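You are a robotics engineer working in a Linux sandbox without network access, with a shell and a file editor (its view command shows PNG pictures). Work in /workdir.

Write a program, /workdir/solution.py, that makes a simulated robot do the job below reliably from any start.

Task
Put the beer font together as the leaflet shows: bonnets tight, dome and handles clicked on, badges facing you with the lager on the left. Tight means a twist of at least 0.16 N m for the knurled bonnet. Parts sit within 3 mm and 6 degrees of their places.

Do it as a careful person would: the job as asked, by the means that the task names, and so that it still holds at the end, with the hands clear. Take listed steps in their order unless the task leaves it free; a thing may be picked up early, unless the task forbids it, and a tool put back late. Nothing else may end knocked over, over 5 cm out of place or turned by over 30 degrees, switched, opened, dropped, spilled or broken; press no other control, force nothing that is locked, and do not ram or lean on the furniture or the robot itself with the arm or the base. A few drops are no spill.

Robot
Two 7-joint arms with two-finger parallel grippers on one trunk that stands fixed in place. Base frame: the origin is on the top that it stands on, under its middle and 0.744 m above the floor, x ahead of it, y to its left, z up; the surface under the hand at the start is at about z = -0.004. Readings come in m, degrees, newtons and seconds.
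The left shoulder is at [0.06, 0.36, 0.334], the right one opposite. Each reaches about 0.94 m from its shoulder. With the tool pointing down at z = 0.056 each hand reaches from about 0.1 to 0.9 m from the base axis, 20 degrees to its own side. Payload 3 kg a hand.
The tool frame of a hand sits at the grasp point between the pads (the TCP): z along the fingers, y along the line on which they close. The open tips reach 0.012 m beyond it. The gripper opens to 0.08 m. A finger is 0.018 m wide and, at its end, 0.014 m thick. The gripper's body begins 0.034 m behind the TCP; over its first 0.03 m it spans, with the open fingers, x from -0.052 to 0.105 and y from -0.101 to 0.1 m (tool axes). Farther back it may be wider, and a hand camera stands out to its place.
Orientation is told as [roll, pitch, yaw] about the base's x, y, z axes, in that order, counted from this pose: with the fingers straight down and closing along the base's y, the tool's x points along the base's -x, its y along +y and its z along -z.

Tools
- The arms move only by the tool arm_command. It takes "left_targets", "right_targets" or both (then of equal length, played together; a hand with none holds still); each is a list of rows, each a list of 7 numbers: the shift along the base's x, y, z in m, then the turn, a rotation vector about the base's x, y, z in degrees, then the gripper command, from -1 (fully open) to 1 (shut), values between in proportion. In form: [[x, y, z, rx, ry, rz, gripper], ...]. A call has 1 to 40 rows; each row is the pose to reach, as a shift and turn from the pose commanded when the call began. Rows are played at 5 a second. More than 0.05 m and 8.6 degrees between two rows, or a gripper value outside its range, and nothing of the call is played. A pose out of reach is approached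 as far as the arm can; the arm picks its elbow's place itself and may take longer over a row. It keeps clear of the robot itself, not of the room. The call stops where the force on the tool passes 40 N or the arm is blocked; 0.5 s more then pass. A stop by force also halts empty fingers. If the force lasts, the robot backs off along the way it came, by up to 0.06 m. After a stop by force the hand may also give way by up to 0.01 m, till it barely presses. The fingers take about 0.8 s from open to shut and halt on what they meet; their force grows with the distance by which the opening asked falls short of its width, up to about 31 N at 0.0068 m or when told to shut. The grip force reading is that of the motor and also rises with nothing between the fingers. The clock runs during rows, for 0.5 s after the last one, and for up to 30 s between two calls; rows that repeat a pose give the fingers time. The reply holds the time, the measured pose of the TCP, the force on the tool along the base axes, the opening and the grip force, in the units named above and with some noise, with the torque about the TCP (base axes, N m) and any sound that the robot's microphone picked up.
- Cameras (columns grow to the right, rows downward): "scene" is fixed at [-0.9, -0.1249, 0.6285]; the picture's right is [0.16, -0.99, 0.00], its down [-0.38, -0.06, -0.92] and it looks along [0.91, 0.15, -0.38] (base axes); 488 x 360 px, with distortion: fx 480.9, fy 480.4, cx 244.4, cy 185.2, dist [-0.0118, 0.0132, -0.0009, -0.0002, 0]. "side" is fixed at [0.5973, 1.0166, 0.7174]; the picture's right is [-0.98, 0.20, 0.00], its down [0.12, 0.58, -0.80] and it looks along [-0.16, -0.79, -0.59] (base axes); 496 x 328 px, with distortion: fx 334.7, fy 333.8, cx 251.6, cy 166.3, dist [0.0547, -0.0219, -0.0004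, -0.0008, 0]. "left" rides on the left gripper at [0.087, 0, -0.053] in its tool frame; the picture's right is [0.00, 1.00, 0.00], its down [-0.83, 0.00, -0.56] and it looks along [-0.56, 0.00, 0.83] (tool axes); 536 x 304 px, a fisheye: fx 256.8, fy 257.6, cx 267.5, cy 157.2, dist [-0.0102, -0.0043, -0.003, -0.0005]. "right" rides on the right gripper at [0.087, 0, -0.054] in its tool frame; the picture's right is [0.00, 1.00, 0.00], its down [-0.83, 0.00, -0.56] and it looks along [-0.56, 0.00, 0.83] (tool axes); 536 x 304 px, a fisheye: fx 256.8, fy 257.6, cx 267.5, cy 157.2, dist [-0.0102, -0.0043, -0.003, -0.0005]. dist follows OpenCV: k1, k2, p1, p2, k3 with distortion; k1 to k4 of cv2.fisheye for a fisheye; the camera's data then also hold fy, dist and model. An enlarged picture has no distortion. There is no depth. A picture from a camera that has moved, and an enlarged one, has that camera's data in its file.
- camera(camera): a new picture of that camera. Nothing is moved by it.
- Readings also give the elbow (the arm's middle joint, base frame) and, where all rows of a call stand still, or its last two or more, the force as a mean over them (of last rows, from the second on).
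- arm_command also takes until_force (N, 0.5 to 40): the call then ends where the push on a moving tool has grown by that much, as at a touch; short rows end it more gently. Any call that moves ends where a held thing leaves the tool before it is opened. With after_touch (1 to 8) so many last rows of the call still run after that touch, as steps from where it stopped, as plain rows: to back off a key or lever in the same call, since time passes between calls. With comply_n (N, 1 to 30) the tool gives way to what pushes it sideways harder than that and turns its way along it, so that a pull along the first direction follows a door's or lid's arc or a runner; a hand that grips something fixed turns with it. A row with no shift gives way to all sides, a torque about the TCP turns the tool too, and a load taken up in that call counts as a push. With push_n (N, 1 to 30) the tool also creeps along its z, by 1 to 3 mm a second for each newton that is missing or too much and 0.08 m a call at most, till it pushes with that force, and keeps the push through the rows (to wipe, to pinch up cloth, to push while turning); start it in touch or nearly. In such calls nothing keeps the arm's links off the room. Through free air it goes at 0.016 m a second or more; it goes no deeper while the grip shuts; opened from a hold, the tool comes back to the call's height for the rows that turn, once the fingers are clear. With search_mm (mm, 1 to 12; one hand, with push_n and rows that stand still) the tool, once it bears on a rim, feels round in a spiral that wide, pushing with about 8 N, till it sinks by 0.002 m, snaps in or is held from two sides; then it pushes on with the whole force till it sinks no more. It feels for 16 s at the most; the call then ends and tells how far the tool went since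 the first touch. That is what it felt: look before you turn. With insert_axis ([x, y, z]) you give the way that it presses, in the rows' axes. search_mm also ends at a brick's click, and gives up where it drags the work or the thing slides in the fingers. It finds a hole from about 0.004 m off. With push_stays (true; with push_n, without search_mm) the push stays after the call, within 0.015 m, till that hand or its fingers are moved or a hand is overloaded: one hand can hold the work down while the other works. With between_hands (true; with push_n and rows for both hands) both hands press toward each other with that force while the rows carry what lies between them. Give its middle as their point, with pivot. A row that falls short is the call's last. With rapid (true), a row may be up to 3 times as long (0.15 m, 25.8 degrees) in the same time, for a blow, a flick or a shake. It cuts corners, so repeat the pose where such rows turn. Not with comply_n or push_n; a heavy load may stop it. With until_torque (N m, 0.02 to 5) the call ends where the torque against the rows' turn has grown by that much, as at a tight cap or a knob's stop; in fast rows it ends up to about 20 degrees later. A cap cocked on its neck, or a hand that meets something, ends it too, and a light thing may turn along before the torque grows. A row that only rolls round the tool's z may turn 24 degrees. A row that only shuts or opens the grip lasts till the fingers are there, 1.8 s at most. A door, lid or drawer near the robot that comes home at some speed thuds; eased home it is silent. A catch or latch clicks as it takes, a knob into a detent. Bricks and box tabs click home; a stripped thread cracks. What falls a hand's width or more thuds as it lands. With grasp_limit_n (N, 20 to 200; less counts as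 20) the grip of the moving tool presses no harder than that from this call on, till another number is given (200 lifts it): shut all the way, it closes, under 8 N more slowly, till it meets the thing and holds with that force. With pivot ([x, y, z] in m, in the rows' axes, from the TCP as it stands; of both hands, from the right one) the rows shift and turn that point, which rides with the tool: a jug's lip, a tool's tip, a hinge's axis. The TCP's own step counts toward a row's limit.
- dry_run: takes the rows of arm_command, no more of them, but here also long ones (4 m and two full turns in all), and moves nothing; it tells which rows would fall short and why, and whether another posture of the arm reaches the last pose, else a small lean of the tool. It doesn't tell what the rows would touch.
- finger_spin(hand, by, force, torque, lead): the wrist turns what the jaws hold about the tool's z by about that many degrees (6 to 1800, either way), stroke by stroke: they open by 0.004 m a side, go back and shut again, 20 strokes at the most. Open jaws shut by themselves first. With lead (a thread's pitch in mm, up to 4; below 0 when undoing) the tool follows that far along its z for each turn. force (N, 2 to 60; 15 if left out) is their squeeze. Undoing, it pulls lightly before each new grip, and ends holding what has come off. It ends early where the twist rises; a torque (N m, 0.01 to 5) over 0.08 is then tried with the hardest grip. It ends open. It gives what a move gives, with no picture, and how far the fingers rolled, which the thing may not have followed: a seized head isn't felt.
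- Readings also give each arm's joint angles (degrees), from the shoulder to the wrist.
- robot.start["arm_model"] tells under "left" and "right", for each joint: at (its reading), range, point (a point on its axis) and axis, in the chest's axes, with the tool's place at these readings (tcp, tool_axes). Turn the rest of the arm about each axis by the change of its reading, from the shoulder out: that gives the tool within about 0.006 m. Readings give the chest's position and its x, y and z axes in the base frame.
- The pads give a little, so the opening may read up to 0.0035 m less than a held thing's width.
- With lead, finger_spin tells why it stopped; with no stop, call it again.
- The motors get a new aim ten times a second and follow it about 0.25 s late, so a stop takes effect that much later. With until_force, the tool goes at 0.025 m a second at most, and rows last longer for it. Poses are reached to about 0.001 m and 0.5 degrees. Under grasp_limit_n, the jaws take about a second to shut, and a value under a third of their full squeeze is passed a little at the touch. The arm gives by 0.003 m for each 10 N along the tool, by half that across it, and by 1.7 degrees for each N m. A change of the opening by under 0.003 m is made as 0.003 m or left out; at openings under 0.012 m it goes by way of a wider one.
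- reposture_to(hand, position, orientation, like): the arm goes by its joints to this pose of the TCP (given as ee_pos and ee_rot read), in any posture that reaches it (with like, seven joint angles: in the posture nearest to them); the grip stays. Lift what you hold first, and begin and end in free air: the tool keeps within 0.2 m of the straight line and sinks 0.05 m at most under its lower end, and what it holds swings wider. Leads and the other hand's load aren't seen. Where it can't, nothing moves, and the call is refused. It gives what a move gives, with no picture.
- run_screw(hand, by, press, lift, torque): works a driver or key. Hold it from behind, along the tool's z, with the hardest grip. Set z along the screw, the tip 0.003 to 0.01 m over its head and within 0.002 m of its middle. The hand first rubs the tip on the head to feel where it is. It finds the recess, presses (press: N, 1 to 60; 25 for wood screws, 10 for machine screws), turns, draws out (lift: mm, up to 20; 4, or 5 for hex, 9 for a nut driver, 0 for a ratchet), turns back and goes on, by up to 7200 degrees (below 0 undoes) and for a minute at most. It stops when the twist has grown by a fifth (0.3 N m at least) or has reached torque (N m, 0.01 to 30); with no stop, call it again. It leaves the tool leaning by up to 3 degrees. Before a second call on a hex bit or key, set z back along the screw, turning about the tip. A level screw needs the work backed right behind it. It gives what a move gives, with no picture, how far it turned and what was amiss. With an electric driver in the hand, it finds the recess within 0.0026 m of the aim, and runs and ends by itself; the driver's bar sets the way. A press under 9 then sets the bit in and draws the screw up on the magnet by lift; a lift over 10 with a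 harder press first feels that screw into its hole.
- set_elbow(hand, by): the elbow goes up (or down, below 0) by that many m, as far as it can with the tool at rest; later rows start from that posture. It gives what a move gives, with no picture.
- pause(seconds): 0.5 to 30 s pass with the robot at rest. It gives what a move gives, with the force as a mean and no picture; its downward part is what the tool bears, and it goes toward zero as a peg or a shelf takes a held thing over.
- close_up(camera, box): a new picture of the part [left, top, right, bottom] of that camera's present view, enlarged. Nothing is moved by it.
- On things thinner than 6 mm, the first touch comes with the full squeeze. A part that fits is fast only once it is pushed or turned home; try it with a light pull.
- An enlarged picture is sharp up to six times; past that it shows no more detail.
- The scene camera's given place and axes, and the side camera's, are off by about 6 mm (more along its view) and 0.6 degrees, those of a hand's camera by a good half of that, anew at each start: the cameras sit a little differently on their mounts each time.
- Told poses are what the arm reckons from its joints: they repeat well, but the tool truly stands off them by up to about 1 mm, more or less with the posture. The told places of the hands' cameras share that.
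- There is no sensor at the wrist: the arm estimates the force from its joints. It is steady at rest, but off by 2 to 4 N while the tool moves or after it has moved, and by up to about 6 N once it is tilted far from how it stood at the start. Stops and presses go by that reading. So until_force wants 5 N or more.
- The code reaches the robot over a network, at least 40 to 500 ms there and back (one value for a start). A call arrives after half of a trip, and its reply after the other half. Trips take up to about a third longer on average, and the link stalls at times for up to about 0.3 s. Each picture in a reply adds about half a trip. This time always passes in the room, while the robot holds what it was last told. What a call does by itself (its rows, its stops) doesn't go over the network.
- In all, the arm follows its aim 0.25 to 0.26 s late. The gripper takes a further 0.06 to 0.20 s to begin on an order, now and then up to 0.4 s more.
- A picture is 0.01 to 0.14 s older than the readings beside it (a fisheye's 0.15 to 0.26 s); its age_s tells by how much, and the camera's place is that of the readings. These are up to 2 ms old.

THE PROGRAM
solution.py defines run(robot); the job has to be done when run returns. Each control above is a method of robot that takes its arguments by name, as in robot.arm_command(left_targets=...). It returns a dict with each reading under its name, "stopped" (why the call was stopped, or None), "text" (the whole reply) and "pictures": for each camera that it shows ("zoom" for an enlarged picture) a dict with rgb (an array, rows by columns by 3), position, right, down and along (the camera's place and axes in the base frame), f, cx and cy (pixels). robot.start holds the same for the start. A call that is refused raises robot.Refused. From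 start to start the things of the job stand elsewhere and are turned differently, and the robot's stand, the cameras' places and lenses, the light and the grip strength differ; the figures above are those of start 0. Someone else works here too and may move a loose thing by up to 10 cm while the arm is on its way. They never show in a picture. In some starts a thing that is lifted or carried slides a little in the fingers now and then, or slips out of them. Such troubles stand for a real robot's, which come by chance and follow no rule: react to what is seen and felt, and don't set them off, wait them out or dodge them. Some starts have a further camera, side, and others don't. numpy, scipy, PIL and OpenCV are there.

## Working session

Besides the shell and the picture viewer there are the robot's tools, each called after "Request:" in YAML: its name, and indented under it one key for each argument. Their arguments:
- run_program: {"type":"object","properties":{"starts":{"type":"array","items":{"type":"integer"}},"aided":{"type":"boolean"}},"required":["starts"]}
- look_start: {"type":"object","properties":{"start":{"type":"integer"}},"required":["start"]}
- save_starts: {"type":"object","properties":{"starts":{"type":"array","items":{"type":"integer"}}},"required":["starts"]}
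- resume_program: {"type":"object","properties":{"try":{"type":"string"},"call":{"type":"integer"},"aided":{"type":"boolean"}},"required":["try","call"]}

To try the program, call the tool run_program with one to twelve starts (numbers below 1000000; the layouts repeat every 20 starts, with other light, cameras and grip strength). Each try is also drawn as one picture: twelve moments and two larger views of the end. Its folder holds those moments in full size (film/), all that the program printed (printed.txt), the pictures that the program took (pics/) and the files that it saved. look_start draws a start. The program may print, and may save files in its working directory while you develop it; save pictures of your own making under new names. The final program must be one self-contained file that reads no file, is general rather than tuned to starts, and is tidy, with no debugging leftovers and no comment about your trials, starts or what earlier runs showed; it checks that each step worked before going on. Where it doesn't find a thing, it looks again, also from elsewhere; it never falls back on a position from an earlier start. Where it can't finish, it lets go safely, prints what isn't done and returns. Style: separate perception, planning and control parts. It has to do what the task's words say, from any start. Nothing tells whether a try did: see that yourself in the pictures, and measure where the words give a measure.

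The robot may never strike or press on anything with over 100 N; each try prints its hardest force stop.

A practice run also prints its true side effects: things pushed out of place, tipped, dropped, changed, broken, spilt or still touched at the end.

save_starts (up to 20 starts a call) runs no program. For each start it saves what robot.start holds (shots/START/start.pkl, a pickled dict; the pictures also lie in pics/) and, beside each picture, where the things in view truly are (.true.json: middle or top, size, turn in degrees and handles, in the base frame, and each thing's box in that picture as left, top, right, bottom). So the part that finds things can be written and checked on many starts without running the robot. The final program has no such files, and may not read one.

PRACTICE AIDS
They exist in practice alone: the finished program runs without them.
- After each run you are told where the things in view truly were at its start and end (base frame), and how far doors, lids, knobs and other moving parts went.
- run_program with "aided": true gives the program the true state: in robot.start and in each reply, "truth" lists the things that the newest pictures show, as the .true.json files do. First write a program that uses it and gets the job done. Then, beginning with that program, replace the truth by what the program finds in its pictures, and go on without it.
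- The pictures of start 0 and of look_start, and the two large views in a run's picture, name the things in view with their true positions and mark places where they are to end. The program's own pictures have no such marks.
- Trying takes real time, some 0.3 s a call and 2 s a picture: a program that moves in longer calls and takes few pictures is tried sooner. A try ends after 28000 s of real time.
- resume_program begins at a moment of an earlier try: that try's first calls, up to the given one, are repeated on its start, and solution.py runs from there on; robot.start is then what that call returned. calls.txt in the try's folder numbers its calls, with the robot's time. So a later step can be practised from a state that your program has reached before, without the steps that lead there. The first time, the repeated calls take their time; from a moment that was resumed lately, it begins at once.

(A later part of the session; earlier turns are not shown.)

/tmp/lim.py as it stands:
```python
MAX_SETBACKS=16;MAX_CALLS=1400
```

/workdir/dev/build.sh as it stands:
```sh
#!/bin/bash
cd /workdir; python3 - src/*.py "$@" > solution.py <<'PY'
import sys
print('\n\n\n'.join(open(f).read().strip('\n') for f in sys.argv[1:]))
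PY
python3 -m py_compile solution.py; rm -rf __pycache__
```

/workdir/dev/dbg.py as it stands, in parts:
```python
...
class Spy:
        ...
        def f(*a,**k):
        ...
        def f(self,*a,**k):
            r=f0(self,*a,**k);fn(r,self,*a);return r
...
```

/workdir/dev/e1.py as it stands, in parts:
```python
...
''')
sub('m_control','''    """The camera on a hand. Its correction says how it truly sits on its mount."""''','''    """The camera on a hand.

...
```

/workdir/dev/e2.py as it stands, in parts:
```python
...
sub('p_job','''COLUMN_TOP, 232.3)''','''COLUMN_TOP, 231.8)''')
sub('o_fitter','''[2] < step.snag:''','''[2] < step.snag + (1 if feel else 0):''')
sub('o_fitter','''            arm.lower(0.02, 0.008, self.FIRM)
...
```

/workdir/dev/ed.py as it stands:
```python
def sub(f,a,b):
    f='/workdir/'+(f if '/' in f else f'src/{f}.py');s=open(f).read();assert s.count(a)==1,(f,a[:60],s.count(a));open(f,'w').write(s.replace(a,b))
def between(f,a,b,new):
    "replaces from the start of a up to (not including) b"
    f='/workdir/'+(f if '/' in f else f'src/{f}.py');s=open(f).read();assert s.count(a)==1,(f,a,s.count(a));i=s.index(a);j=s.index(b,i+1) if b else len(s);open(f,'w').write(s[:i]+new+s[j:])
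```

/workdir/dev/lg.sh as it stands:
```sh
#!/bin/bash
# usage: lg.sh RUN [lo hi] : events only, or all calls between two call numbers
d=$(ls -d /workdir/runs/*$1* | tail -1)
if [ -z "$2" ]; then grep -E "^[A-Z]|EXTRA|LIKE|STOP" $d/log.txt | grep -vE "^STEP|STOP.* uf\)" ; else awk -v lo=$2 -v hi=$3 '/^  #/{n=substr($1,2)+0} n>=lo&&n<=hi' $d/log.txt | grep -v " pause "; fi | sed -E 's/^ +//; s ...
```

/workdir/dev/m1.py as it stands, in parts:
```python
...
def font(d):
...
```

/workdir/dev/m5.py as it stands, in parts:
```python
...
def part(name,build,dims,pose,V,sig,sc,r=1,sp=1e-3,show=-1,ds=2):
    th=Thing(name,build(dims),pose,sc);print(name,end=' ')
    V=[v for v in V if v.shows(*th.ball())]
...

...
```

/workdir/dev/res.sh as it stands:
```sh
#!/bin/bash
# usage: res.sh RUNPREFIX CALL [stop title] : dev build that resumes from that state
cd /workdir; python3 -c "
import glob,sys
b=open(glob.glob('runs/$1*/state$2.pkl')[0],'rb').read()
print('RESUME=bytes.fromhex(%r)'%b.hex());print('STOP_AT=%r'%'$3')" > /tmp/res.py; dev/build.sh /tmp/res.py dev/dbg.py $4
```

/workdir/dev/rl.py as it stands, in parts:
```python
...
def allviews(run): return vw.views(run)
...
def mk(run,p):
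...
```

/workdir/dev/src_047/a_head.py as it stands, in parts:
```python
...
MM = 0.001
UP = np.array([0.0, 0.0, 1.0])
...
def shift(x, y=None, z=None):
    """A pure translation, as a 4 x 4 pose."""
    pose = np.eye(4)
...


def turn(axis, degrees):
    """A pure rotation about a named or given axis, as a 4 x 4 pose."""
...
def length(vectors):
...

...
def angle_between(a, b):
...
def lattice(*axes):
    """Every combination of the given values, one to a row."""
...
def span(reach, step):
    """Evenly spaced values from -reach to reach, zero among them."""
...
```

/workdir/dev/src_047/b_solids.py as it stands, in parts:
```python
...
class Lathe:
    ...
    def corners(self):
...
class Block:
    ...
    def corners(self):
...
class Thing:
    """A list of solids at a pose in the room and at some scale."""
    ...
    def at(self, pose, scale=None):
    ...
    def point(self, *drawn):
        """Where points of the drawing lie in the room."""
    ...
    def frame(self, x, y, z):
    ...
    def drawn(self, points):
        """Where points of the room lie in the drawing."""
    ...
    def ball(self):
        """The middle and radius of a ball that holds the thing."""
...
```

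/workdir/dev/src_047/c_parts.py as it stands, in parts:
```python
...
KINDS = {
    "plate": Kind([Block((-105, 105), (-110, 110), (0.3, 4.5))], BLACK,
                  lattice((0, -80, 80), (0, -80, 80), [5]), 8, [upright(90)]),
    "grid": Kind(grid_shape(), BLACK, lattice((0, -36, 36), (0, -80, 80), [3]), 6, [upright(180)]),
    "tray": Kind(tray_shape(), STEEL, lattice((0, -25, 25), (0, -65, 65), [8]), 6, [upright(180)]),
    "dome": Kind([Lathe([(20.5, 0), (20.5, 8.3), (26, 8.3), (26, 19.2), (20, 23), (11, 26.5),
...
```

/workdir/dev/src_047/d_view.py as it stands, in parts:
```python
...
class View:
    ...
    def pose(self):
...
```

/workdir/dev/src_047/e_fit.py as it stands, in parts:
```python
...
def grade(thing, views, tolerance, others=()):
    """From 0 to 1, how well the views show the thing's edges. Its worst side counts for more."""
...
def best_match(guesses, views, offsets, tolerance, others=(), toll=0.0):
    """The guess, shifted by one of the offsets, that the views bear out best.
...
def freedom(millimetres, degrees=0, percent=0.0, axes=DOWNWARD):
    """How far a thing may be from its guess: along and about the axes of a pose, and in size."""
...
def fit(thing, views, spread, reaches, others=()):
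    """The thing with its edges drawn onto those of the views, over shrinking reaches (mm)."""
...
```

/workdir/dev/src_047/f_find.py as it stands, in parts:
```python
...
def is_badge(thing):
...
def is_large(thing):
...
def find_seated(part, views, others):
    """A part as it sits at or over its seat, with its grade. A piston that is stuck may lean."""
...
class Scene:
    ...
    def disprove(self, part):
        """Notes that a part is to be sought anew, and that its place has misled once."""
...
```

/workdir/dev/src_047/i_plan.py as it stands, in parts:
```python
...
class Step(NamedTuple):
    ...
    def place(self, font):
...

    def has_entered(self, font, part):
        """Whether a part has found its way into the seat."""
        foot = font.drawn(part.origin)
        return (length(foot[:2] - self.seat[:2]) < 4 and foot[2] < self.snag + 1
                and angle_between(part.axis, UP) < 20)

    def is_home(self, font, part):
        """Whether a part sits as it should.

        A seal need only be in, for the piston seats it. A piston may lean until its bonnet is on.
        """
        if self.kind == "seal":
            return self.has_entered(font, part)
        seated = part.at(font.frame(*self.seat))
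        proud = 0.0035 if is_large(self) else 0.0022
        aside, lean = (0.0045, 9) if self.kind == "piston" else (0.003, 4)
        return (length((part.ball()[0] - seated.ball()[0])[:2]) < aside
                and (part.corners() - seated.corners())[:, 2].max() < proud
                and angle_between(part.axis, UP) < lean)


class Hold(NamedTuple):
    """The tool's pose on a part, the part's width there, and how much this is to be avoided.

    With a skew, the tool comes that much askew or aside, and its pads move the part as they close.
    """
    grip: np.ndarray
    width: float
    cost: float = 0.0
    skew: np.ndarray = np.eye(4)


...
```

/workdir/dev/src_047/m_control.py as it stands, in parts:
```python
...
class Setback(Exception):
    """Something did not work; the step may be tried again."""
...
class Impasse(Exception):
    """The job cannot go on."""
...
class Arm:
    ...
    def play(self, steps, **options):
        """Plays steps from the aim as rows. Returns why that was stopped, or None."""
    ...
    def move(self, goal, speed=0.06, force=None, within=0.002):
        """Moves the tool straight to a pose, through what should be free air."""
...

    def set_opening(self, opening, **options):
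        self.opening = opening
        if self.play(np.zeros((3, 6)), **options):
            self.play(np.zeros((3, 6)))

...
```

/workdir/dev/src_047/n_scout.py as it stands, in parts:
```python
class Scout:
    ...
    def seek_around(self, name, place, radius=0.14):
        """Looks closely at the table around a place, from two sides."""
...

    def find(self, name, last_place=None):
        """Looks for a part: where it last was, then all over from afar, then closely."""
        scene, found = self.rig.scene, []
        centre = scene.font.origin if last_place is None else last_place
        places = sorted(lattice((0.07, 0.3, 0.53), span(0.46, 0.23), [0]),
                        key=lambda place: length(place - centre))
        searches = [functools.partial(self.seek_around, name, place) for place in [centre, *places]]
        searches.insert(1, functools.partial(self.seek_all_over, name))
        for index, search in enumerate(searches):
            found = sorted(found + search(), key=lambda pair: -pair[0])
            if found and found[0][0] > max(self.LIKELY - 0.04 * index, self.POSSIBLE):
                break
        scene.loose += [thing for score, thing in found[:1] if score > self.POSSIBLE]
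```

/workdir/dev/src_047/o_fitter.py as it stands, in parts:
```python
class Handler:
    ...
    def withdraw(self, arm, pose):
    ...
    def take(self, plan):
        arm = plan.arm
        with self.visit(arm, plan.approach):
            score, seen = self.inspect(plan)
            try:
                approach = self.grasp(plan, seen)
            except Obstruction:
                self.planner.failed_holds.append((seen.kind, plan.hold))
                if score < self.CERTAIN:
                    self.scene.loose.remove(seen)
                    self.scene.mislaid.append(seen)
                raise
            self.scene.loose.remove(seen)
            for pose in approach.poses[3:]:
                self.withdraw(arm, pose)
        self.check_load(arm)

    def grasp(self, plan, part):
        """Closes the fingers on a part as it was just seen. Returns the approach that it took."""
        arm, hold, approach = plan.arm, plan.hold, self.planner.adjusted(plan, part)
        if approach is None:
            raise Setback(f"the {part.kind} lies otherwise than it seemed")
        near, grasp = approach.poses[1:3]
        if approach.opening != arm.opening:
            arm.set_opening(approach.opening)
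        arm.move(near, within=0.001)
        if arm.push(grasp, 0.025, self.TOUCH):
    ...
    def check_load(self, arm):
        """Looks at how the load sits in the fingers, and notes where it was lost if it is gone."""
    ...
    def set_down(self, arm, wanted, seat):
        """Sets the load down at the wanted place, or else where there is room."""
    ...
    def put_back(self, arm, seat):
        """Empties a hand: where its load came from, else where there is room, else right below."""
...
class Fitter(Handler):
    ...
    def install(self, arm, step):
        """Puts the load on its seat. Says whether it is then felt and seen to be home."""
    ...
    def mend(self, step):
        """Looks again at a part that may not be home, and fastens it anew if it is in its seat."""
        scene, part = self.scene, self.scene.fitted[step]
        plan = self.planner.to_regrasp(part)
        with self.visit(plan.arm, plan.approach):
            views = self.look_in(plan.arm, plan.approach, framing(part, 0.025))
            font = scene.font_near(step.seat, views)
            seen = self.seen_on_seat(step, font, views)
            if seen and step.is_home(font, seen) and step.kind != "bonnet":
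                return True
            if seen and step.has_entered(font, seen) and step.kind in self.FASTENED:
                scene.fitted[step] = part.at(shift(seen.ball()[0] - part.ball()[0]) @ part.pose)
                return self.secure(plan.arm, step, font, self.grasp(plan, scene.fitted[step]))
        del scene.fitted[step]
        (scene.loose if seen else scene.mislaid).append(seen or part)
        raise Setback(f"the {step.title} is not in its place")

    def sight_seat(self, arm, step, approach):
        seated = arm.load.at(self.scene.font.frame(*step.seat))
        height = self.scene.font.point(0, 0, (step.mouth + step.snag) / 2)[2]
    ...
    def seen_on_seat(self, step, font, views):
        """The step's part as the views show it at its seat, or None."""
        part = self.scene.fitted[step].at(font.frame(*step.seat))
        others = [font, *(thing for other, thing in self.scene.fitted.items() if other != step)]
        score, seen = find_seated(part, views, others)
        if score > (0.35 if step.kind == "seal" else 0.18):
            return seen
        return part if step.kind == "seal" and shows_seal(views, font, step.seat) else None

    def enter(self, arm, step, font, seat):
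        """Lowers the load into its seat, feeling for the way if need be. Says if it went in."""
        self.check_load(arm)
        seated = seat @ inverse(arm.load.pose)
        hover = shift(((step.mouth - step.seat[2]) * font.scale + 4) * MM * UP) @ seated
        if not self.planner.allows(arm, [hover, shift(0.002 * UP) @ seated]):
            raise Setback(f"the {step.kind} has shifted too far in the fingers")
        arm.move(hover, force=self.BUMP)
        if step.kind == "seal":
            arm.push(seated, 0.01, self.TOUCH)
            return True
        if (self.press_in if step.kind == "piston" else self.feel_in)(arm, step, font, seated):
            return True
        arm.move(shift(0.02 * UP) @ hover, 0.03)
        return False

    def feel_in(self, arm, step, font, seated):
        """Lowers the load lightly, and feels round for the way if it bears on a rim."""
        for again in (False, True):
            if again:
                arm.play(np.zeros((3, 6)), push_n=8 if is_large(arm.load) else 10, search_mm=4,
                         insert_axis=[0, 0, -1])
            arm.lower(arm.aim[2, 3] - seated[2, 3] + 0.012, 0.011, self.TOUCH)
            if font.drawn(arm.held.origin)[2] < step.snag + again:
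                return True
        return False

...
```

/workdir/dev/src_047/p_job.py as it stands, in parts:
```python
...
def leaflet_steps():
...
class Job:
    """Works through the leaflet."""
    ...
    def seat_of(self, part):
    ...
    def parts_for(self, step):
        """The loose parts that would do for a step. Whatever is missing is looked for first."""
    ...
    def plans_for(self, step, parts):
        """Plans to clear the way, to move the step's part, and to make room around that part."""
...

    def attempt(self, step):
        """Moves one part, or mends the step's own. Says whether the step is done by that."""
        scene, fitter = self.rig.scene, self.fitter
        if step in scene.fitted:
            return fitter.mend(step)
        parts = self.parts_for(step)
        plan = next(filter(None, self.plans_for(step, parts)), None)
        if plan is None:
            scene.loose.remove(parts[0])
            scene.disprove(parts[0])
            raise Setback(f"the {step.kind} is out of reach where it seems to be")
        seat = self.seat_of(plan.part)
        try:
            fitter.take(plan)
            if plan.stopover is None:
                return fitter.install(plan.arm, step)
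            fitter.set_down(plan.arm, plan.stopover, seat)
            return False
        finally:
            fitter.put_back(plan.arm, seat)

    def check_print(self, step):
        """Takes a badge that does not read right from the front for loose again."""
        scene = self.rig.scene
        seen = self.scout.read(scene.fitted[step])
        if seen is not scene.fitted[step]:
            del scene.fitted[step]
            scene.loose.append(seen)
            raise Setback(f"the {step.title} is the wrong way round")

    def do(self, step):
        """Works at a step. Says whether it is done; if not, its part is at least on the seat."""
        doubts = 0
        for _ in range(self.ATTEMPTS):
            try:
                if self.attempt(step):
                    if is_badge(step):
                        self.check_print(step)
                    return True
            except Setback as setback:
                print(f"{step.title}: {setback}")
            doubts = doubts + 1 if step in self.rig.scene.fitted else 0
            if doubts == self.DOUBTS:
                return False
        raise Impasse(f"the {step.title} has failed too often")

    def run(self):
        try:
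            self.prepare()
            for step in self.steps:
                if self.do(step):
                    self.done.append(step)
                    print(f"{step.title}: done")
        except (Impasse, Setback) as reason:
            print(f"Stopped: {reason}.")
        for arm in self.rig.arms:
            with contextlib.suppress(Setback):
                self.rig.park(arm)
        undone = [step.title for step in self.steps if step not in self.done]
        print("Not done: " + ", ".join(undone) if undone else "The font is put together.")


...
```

View /workdir/v/a.png

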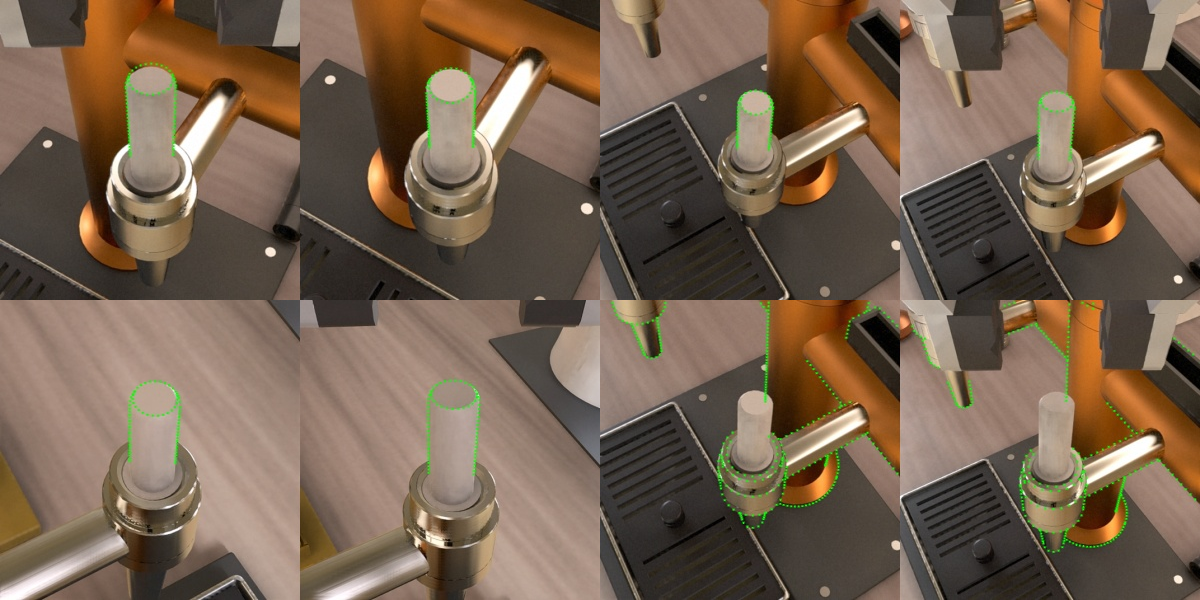

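```bash
cd /workdir/dev; pkill -f mc.py; grep -c ' ok ' /tmp/mc1.txt; grep -v ' ok ' /tmp/mc1.txt | cut -c1-200; sed -n '/    def seek_around(/,/^$/p' ../src/n_scout.py; cat > t85.py <<'E'
from rl import *
import sys,time
old=find_seated
def new(part,views,others):
    near,heights=span(0.004,0.001),np.arange(-2,26)*MM
    guesses=[part,best_match([part],views,lattice(near,near,heights),0.0008,others)]
    tipped=[part.at(part.pose@shift(0,way*0.006,-0.005)@turn('x',way*roll)) for way in (1,-1) for roll in (4.5,6,7.5)]
    guesses.append(best_match(tipped,views,lattice(span(0.002,0.001),near,near),0.0008,others))
    fits=[fit(g,views,freedom(2,4),(2,1.2,0.7,0.4),others) for g in guesses]
    return [(grade(t,views,0.0004,others),t) for t in fits]
runs=sorted(f.split('/')[-2] for f in glob.glob('/workdir/runs/04[3-8]*/fits.pkl'))[int(sys.argv[1])::2]
for run in runs:
    for k,w,g,th,P,oth in fits(run):
        if g.kind=='grid' and w=='seen_on_seat':
            V=[mk(run,p) for p in P];R=new(g,V,oth);s,t=R[2]
            print(run[-3:],k,' '.join(f'{s:.2f}' for s,_ in R),g.drawn(t.origin).round(),round(angle_between(t.axis,UP)),end=' | ',flush=True)
    allviews.cache_clear()
E
python3 t85.py 0 > /tmp/a.txt 2>&1 & python3 t85.py 1 >/tmp/b.txt 2>&1; wait; cat /tmp/a.txt /tmp/b.txt | sed -E 's/\. +/ /g; s/\.\]/]/g; s/\[ +/[/g'
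```

```text
20
    def seek_around(self, name, place, radius=0.14):
        """Looks closely at the table around a place, from two sides."""
        scene, views = self.rig.scene, []
        place = np.array([*place[:2], scene.table])
        middles = place + lattice((-0.5, 0.5), (-0.5, 0.5), [0]) * radius
        outward = unit((place - scene.font.origin) * [1, 1, 0])
        for lean in (-0.35, 0.35):
            direction = UP + 0.2 * outward + lean * np.cross(UP, outward)
            arms = sorted(self.rig.arms,
                          key=lambda arm: 0.3 * arm.parked - place[1] * SIDES[arm.side])
            views += (self.look_at(arms[0], middles, 0.7 * radius, direction)
                      or self.look_at(arms[1], middles, 0.7 * radius, direction))
        scene.mask(views)
        return scene.seek(name, views, 1, scene.spots(KINDS[name].grain, place, radius), True)

t88 10 0.32 0.34 0.10 [1 -6 -8] 4 | t90 15 0.46 0.46 0.12 [-2 5 -8] 3 | t92 13 0.24 0.18 0.13 [2 -4 -7] 3 | t94 16 0.26 0.26 0.14 [-0 -5 -7] 6 | t27 21 0.25 0.20 0.12 [2 5 -6] 4 | 107 24 0.27 0.22 0.09 [4 4 -6] 5 | 102 16 0.34 0.34 0.12 [-1 -4 -6] 5 | 106 13 0.42 0.42 0.11 [5 4 -6] 5 | 109 15 0.04 0.24 0.23 [-2 4 -1] 6 | 109 17 0.09 0.19 0.15 [1 4 -3] 7 | t89 10 0.27 0.13 0.07 [2 5 -4] 2 | t91 10 0.45 0.45 0.12 [2 3 -3] 3 | t93 11 0.33 0.22 0.11 [-2 4 -6] 5 | t95 11 0.25 0.27 0.12 [-3 -5 -9] 3 | t47 23 0.27 0.20 0.12 [2 -5 -8] 3 | t87 22 0.29 0.18 0.13 [1 5 -4] 4 | 103 10 0.30 0.21 0.12 [-1 4 -4] 2 | 105 12 0.33 0.20 0.10 [-1 4 -7] 6 | 108 10 0.29 0.32 0.11 [2 6 -6] 5 | 110 14 0.36 0.19 0.13 [1 -4 -3] 3 | 
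```

```bash
cd /workdir/dev; sed -i 's/V=\[mk(run,p) for p in P\];R=/V=[mk(run,p) for p in P];[v.cover_edges([o for o in oth if o.kind=="tray"]) for v in V];R=/' t85.py
python3 t85.py 0 > /tmp/a.txt 2>&1 & python3 t85.py 1 >/tmp/b.txt 2>&1; wait; cat /tmp/a.txt /tmp/b.txt | sed -E 's/\. +/ /g; s/\.\]/]/g; s/\[ +/[/g'; sed -n '/^def freedom/,/^$/p;/^def best_match/,/^$/p;/^def grades/,/^$/p' ../src/e_fit.py
```

```text
t88 10 0.33 0.34 0.10 [1 -6 -8] 4 | t90 15 0.46 0.46 0.13 [-2 5 -8] 3 | t92 13 0.24 0.16 0.13 [2 -4 -7] 3 | t94 16 0.26 0.26 0.12 [-1 -5 -9] 4 | t27 21 0.25 0.25 0.13 [1 -5 -3] 2 | 107 24 0.28 0.18 0.13 [2 4 -7] 3 | 102 16 0.34 0.34 0.10 [-1 -4 -8] 4 | 106 13 0.42 0.42 0.13 [3 4 -4] 2 | 109 15 0.04 0.14 0.32 [-1 4 -3] 7 | 109 17 0.09 0.11 0.14 [1 4 -3] 7 | t89 10 0.28 0.13 0.08 [2 -4 -4] 2 | t91 10 0.45 0.45 0.14 [2 3 -3] 3 | t93 11 0.33 0.22 0.11 [-1 -5 -8] 3 | t95 11 0.25 0.20 0.09 [-1 -5 -9] 3 | t47 23 0.27 0.27 0.16 [1 4 -3] 4 | t87 22 0.29 0.17 0.15 [1 5 -4] 4 | 103 10 0.30 0.22 0.12 [-2 4 -8] 3 | 105 12 0.33 0.33 0.11 [-2 4 -9] 4 | 108 10 0.29 0.27 0.12 [2 -3 -6] 6 | 110 14 0.36 0.22 0.13 [1 -4 -3] 3 | def grades(thing, views, others=()):
    """The thing's grades in close views, from the finest tolerance to a coarse one."""
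    finest = 0.0003 + 0.003 * thing.ball()[1]
    return np.array([grade(thing, views, finest * times, others) for times in (1, 2, 4)])

def best_match(guesses, views, offsets, tolerance, others=(), toll=0.0):
    """The guess, shifted by one of the offsets, that the views bear out best.

def freedom(millimetres, degrees=0, percent=0.0, axes=DOWNWARD):
    """How far a thing may be from its guess: along and about the axes of a pose, and in size."""
    spread = np.diag([*np.broadcast_to(millimetres, 3) * MM,
                      *np.radians(np.broadcast_to(degrees, 3)), percent / 100])
    return block_diag(axes[:3, :3], axes[:3, :3], 1) @ spread
```

```bash
cd /workdir/dev; python3 - <<'E'
from ed import *
between('i_plan','    def has_entered(self, font, part):','class Hold(NamedTuple)','''    def has_entered(self, font, part):
        """Whether a part has found its way into the seat."""
        points = font.drawn(np.array([part.origin, part.ball()[0]]))
        return (length((points - self.seat)[:, :2]).min() < 4 and points[0, 2] < self.snag + 1
                and angle_between(part.axis, UP) < 20)

    def is_home(self, font, part):
        """Whether a part sits as it should.

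        A seal need only be in, for the piston seats it. A piston may lean until its bonnet is on.
        """
        seated = part.at(font.frame(*self.seat))
        offset, lean = part.ball()[0] - seated.ball()[0], angle_between(part.axis, UP)
        if self.kind == "seal":
            return self.has_entered(font, part)
        if self.kind == "piston":
            return length(offset[:2]) < 0.0045 and offset[2] < 0.0022 and lean < 9
        proud = (part.corners() - seated.corners())[:, 2].max()
        return (length(offset[:2]) < 0.003 and proud < (0.0035 if is_large(self) else 0.0022)
                and lean < 4)


''')
sub('m_control','''    def set_opening(self''','''    def descend(self, goal, force):
        """Comes down to a pose in two moves; the second makes up for what the first has missed."""
        self.move(shift(0.004 * UP) @ goal, force=force)
        self.aim = self.pose
        self.move(goal, force=force)

    def set_opening(self''')
sub('o_fitter','''        arm.move(hover, force=self.BUMP)
''','''        arm.descend(hover, self.BUMP)
''')
sub('o_fitter','''                arm.play(np.zeros((3, 6)), push_n=8 if is_large(arm.load) else 10, search_mm=4,
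                         insert_axis=[0, 0, -1])
''','''                arm.play(np.zeros((3, 6)), push_n=8 if is_large(step) else 10,
                         search_mm=2.5 if step.kind == "grid" else 4, insert_axis=[0, 0, -1])
''')
sub('o_fitter','''            self.scene.loose.remove(seen)
            for pose in approach.poses[3:]:
                self.withdraw(arm, pose)
        self.check_load(arm)
''','''            self.scene.loose.remove(seen)
            self.lift(arm, approach)

    def lift(self, arm, approach):
        for pose in approach.poses[3:]:
            self.withdraw(arm, pose)
        self.check_load(arm)

    def take_by_feel(self, plan, part):
        """Takes a part from where it ought to be, right below the hand. Says whether it was."""
        try:
            approach = self.grasp(plan, part)
        except Setback:
            return False
        self.lift(plan.arm, approach)
        return True
''')
sub('o_fitter','''        """Looks again at a part that may not be home, and fastens it anew if it is in its seat."""
''','''        """Looks again at a part that may not be home, and fastens it anew if it is in its seat.

        The grid is fitted anew, for it is hard to see how it lies once an end is down in the tray.
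        """
''')
sub('o_fitter','''        del scene.fitted[step]
        (scene.loose if seen else scene.mislaid).append(seen or part)
        raise Setback(f"the {step.title} is not in its place")
''','''            del scene.fitted[step]
            if step.kind != "grid" or not self.take_by_feel(plan, part):
                (scene.loose if seen else scene.mislaid).append(seen or part)
                raise Setback(f"the {step.title} is not in its place")
        return self.install(plan.arm, step)
''')
between('p_job','    def attempt(self, step):','    def check_print','''    def move_for(self, step):
        """Moves one part toward a step. Says whether the step is done by that."""
        scene, fitter = self.rig.scene, self.fitter
        parts = self.parts_for(step)
        plan = next(filter(None, self.plans_for(step, parts)), None)
        if plan is None:
            scene.loose.remove(parts[0])
            scene.disprove(parts[0])
            raise Setback(f"the {step.kind} is out of reach where it seems to be")
        fitter.take(plan)
        if plan.stopover is None:
            return fitter.install(plan.arm, step)
        fitter.set_down(plan.arm, plan.stopover, self.seat_of(plan.part))
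        return False

    def suspect_seat(self, step):
        """A part that went missing over its seat, and has not fallen beside it, may be in there."""
        scene = self.rig.scene
        seat = step.place(scene.font).pose
        for part in scene.mislaid[-1:]:
            if part.kind == step.kind and length((part.origin - seat[:3, 3])[:2]) < 0.012:
                scene.mislaid.remove(part)
                if not self.scout.find_below(part):
                    scene.fitted[step] = part.at(seat)

    def attempt(self, step):
        """Moves one part, or mends the step's own, and ends with empty hands."""
        try:
            return self.fitter.mend(step) if step in self.rig.scene.fitted else self.move_for(step)
        finally:
            for arm in self.rig.arms:
                if arm.load:
                    self.fitter.put_back(arm, self.seat_of(arm.load))

''')
between('p_job','        doubts = 0\n','    def run(self)','''        fitted, doubts = self.rig.scene.fitted, 0
        for left in range(self.ATTEMPTS, 0, -1):
            try:
                if self.attempt(step):
                    if is_badge(step):
                        self.check_print(step)
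                    return True
            except Setback as setback:
                print(f"{step.title}: {setback}")
                if not doubts and step not in fitted:
                    self.suspect_seat(step)
            doubts = doubts + 1 if step in fitted else 0
            if doubts == self.DOUBTS or (doubts and left < self.DOUBTS):
                return False
        raise Impasse(f"the {step.title} has failed too often")

''')
sub('n_scout','''    def find(self, name, last_place=None):''','''    def find_below(self, part):
        """Looks for a part on the table, below where it last was. Says whether it is there."""
        found = [thing for score, thing in self.seek_around(part.kind, part.ball()[0])
                 if score > self.LIKELY]
        self.rig.scene.loose += found
        return bool(found)

    def find(self, name, last_place=None):''')
E
sed -n '/    def look_at(/,/^$/p' ../src/n_scout.py
```

```text
    def look_at(self, arm, middles, radius, direction):
        """Views of balls in the room, from about that direction; none if the arm can't."""
        posture = self.planner.to_view(arm, np.mean(middles, 0), 0.34, direction)
        with contextlib.suppress(Setback):
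            if posture is not None:
                self.rig.go(arm, posture)
                return [arm.camera.view_of(middle, radius) for middle in middles]
        return []
```

```bash
cd /workdir/dev; cat > t86.py <<'E'
from rl import *
import sys
steps=leaflet_steps();out={}
runs=sorted(f.split('/')[-2] for f in glob.glob('/workdir/runs/04[4-8]*/fits.pkl'))[int(sys.argv[1])::2]
for run in runs:
    for k,w,g,th,P,oth in fits(run):
        if w=='seen_on_seat' and g.kind in('seal','piston','bonnet'):
            kind={'seal':'piston','piston':'bonnet','bonnet':'handle'}[g.kind];font=oth[0];V=[mk(run,p) for p in P]
            st=min((s for s in steps if s.kind==kind),key=lambda s:length(font.point(s.seat)-g.origin))
            part=Thing(kind,KINDS[kind].solids,font.frame(*st.seat),font.scale)
            s,t=find_seated(part,V,oth+[g]);out.setdefault(kind,[]).append(f"{s:.2f}{'H' if st.is_home(font,t) else 'e' if st.has_entered(font,t) else ''}"[1:])
    allviews.cache_clear()
for k,v in out.items(): print(k,*sorted(v)[::-1][:12],len(v))
E
python3 t86.py 0 > /tmp/a.txt 2>&1 & python3 t86.py 1 >/tmp/b.txt 2>&1; wait; cat /tmp/a.txt /tmp/b.txt; cd ..; for k in piston bonnet handle dome badge; do echo $k $(cat runs/04[3-8]*/log.txt | grep "seen_on_seat.*$k" | awk '{print $NF}' | sort | head -8); done; ls runs/048_start109/state*; grep -n 'MEND grid' -B3 runs/048_start109/log.txt | cut -c1-60;  grep 'MEND grid' -A1 runs/048_start109/log.txt | cut -c1-60
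```

```text
piston 0.01H 0.00H .19e .13 .11 .11 .08 .05 8
bonnet 0.06H 0.04H 0.01H .14e .10 .05e .05 .04e .02H .01e 10
handle 0.03H 0.03H 0.03H 0.02H 0.01H 0.01H 0.00H .19 .16 .16 .10e .10 22
piston .22e .21 .19e .19 .12 .10 .09 .08e .08H .08 .07 .07 12
bonnet 0.07H 0.05H 0.05H 0.04H 0.03H 0.02H 0.02H 0.00e .26 .07e .07 .06H 15
handle 0.03H 0.02H 0.01H 0.00H .21 .21 .20e .17 .16 .14e .13 .11 27
piston m0.10 m0.11 m0.40 m0.42 m0.45 m0.46 m0.46 m0.46
bonnet m0.39 m0.39 m0.41 m0.41 m0.42 m0.42 m0.42 m0.42
handle m0.44 m0.44 m0.45 m0.46 m0.48 m0.52 m0.54 m0.54
dome m0.51 m0.55 m0.58 m0.60 m0.60 m0.63 m0.63 m0.63
badge m0.49 m0.53 m0.55 m0.55 m0.56 m0.56 m0.56 m0.56
runs/048_start109/state154.pkl
runs/048_start109/state66.pkl
164-  #200 t342/797 pause l  [222.1, -24.5, 91.5] F [1.5, -1
165-FIT15 seen_on_seat grid tool-d [ 3.38  3.39 -4.67] [ 0.3
166-SEEN drip grid (np.False_, array([-1.34, -3.22,  6.19]),
167:MEND grid left 1.12 1.4885966662259027
MEND grid left 1.12 1.4885966662259027
  #203 t346/806 arm_c l 3x[0.0, 0.0, 0.0] [222.1, -24.6, 91.
```

```bash
cd /workdir/dev; python3 - <<'E'
from ed import *
sub('o_fitter','''        if score > (0.35 if step.kind == "seal" else 0.18):''','''        if score > {"tray": 0.18, "grid": 0.18, "seal": 0.35}.get(step.kind, 0.3):''')
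E
cd ..; cat > /tmp/x.py <<'E'
_d0=Job.do
def _do(self,step):
    S=self.rig.scene
    if step.kind=='grid':
        g=[p for p in S.loose if p.kind=='grid'][0];S.loose.remove(g);S.fitted[step]=g.at(step.place(S.font).pose)
        self.rig.arms[0].parked=False;self.rig.arms[1].parked=True
    return _d0(self,step)
Job.do=_do
E
dev/res.sh 048_start109 154 'left piston' /tmp/x.py; grep -n '^20[0-4]' runs/048_start109/calls.txt | cut -c1-80
```

```text
200:200 342.5 s pause
201:201 342.6 s close_up
202:202 342.9 s close_up
203:203 346.2 s arm_command
204:204 347.7 s reposture_to
```

Request:
resume_program:
  try: "048_start109"
  call: 203

```text
start 109: the program ran to its end; ended at 438 s after 72 calls; force stops 0; side effects: none; picture: runs/049_start109/film.png
truly, at the start (base frame, m): steel drip tray middle [0.086, 0.193, 0.006], turned -3.0 degrees; black drip grid middle [0.111, -0.199, 0.004], turned 139.0 degrees; red seat seal middle [0.148, -0.035, -0.001], turned 24.0 degrees; white piston middle [0.517, -0.125, 0.018], turned 33.0 degrees; yellow lager badge middle [0.356, -0.247, 0.031], turned -86.0 degrees; red seat seal middle [0.179, 0.02, -0.001], turned 49.0 degrees; white piston middle [0.329, -0.528, 0.018], turned -123.0 degrees; green cider badge middle [0.363, -0.341, 0.031], turned -86.0 degrees; knurled bonnet middle [0.521, 0.076, 0.002], turned 95.0 degrees; black tap handle middle [0.494, -0.197, 0.006], turned -81.0 degrees; knurled bonnet middle [0.397, 0.176, 0.002], turned -92.0 degrees; black tap handle middle [0.423, -0.261, 0.038], turned -86.0 degrees; copper dome cap middle [0.295, 0.166, 0.008], turned -128.0 degrees; pillar candle middle [0.955, -0.313, 0.152], turned 94.0 degrees
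truly, at the end (base frame, m): steel drip tray middle [0.291, -0.029, 0.012], turned -86.0 degrees; black drip grid middle [0.291, -0.029, 0.026], turned -86.0 degrees; red seat seal middle [0.315, 0.031, 0.197], turned -171.0 degrees; white piston middle [0.517, -0.125, 0.018], turned 33.0 degrees; yellow lager badge middle [0.356, -0.247, 0.031], turned -86.0 degrees; red seat seal middle [0.179, 0.02, -0.001], turned 49.0 degrees; white piston middle [0.329, -0.528, 0.018], turned -123.0 degrees; green cider badge middle [0.363, -0.341, 0.031], turned -86.0 degrees; knurled bonnet middle [0.521, 0.076, 0.002], turned 95.0 degrees; black tap handle middle [0.494, -0.197, 0.006], turned -81.0 degrees; knurled bonnet middle [0.397, 0.176, 0.002], turned -92.0 degrees; black tap handle middle [0.423, -0.261, 0.038], turned -86.0 degrees; copper dome cap middle [0.295, 0.166, 0.008], turned -128.0 degrees
drip grid: done
left seal: done
```

```bash
cd /workdir; W=130 dev/lg.sh 049_start109 0 44 | grep -v repos | head -30
```

```text
STEP @1 drip grid
MEND grid left 1.12 1.5688365884096225
#2 l 3x[0.0,0.0,0.0] [222.0,-24.4,91.3] F [1.3,-1.3,1.0] w 29.1 0.1  
#7 l 6x[24.0,2.1,-44.3] uf=12 [272.2,-28.8,68.4] F [-0.5,-1.0,0.4] w 29.1 0.1  
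FIT1 font_near font [-0.35 -0.11 0.19] [0. 0.02 0.] s1.000 g0.65>0.68 
FIT2 seen_on_seat grid [4.63 -1.2 -9.43] [-0.7 0.25 -0.5] s1.000 g0.03>0.23 m0.23
SEEN drip grid (False,([-0.33,1.15,11.21]),'')
#11 l 1x[-0.0,0.0,0.0] [272.3,-28.7,68.5] F [-0.4,-1.2,0.5] w 29.1 0.2  
#12 l 8x[16.9,1.2,-31.8] uf=7 [288.9,-28.3,37.1] F [-0.1,-1.9,0.6] w 29.1 0.1  
#13 l 3x[0.0,0.0,0.0] grasp_limit_n=200 [288.9,-26.6,36.9] F [-0.7,4.9,2.2] w 14.4 30.1  
#14 l 4x[0.0,0.0,35.0] [289.2,-27.8,71.8] F [1.3,-2.2,0.6] w 14.1 30.1  
#15 l 4x[-18.7,-1.3,35.3] [270.6,-28.9,107.0] F [0.7,-1.2,-0.1] w 14.1 30.0  
FIT3 check_load grid [-2.34 0.1 1.72] [2.64 -1.94 0.24] s1.001 g0.10>0.26 m0.34
LOAD 
#23 l 5x[39.8,2.9,-29.7] uf=12 [289.2,-27.8,67.2] F [-0.1,-1.3,1.3] w 14.1 29.7  
FIT4 font_near font [-0.13 -0.04 -0.06] [-0. 0.01 0.] s1.000 g0.75>0.76 
FIT5 check_load grid [-0.69 -0.41 0.64] [-0.31 1.93 1.02] s1.004 g0.18>0.27 m0.36
LOAD 
#29 l 1x[0.7,-0.3,-11.0] uf=12 [289.8,-27.9,55.8] F [0.7,-1.3,-0.2] w 14.1 30.4  
#30 l 1x[0.2,-0.2,-3.9] uf=12 [290.0,-27.8,52.5] F [0.5,-0.8,0.4] w 14.1 29.5  
#31 l 11x[0.0,0.0,-23.5] uf=7 [290.4,-28.2,39.8] F [0.6,-1.6,1.3] w 14.1 30.3  STOP row 9 (left uf) 
ENTER drip grid True [0.53 -0.18 -0.68] 
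#32 l 2x[-0.3,0.1,1.0] [290.4,-28.2,40.5] F [1.0,-1.2,-0.5] w 14.1 29.7  
FASTEN drip grid True
#33 l 3x[0.0,0.0,0.0] [290.4,-28.3,40.5] F [1.1,-1.5,0.1] w 30.1 0.1  
#34 l 4x[-17.2,0.2,30.0] uf=12 [272.3,-27.4,70.3] F [-0.2,-3.0,-0.2] w 30.1 0.0  
#38 l 5x[-39.9,-2.8,30.0] uf=12 [232.3,-30.6,100.1] F [0.7,-2.5,1.3] w 30.1 0.0  
FIT6 seen_on_seat grid [-0.53 0.35 0.12] [0.04 0.05 -0.1] s1.000 g0.21>0.22 m0.22
SEEN drip grid (True,([-0.43,-0.38,-0.37]),'')
STEP @41 left seal
```

```bash
cd /workdir; awk 'length>100{print FILENAME": "FNR}' src/*.py; dev/build.sh /tmp/lim.py dev/dbg.py; pgrep -af mc.py; df -h . | tail -1; du -sh runs
```

```text
/dev/vda        252G   12G   70G  15% /
11G	runs
```

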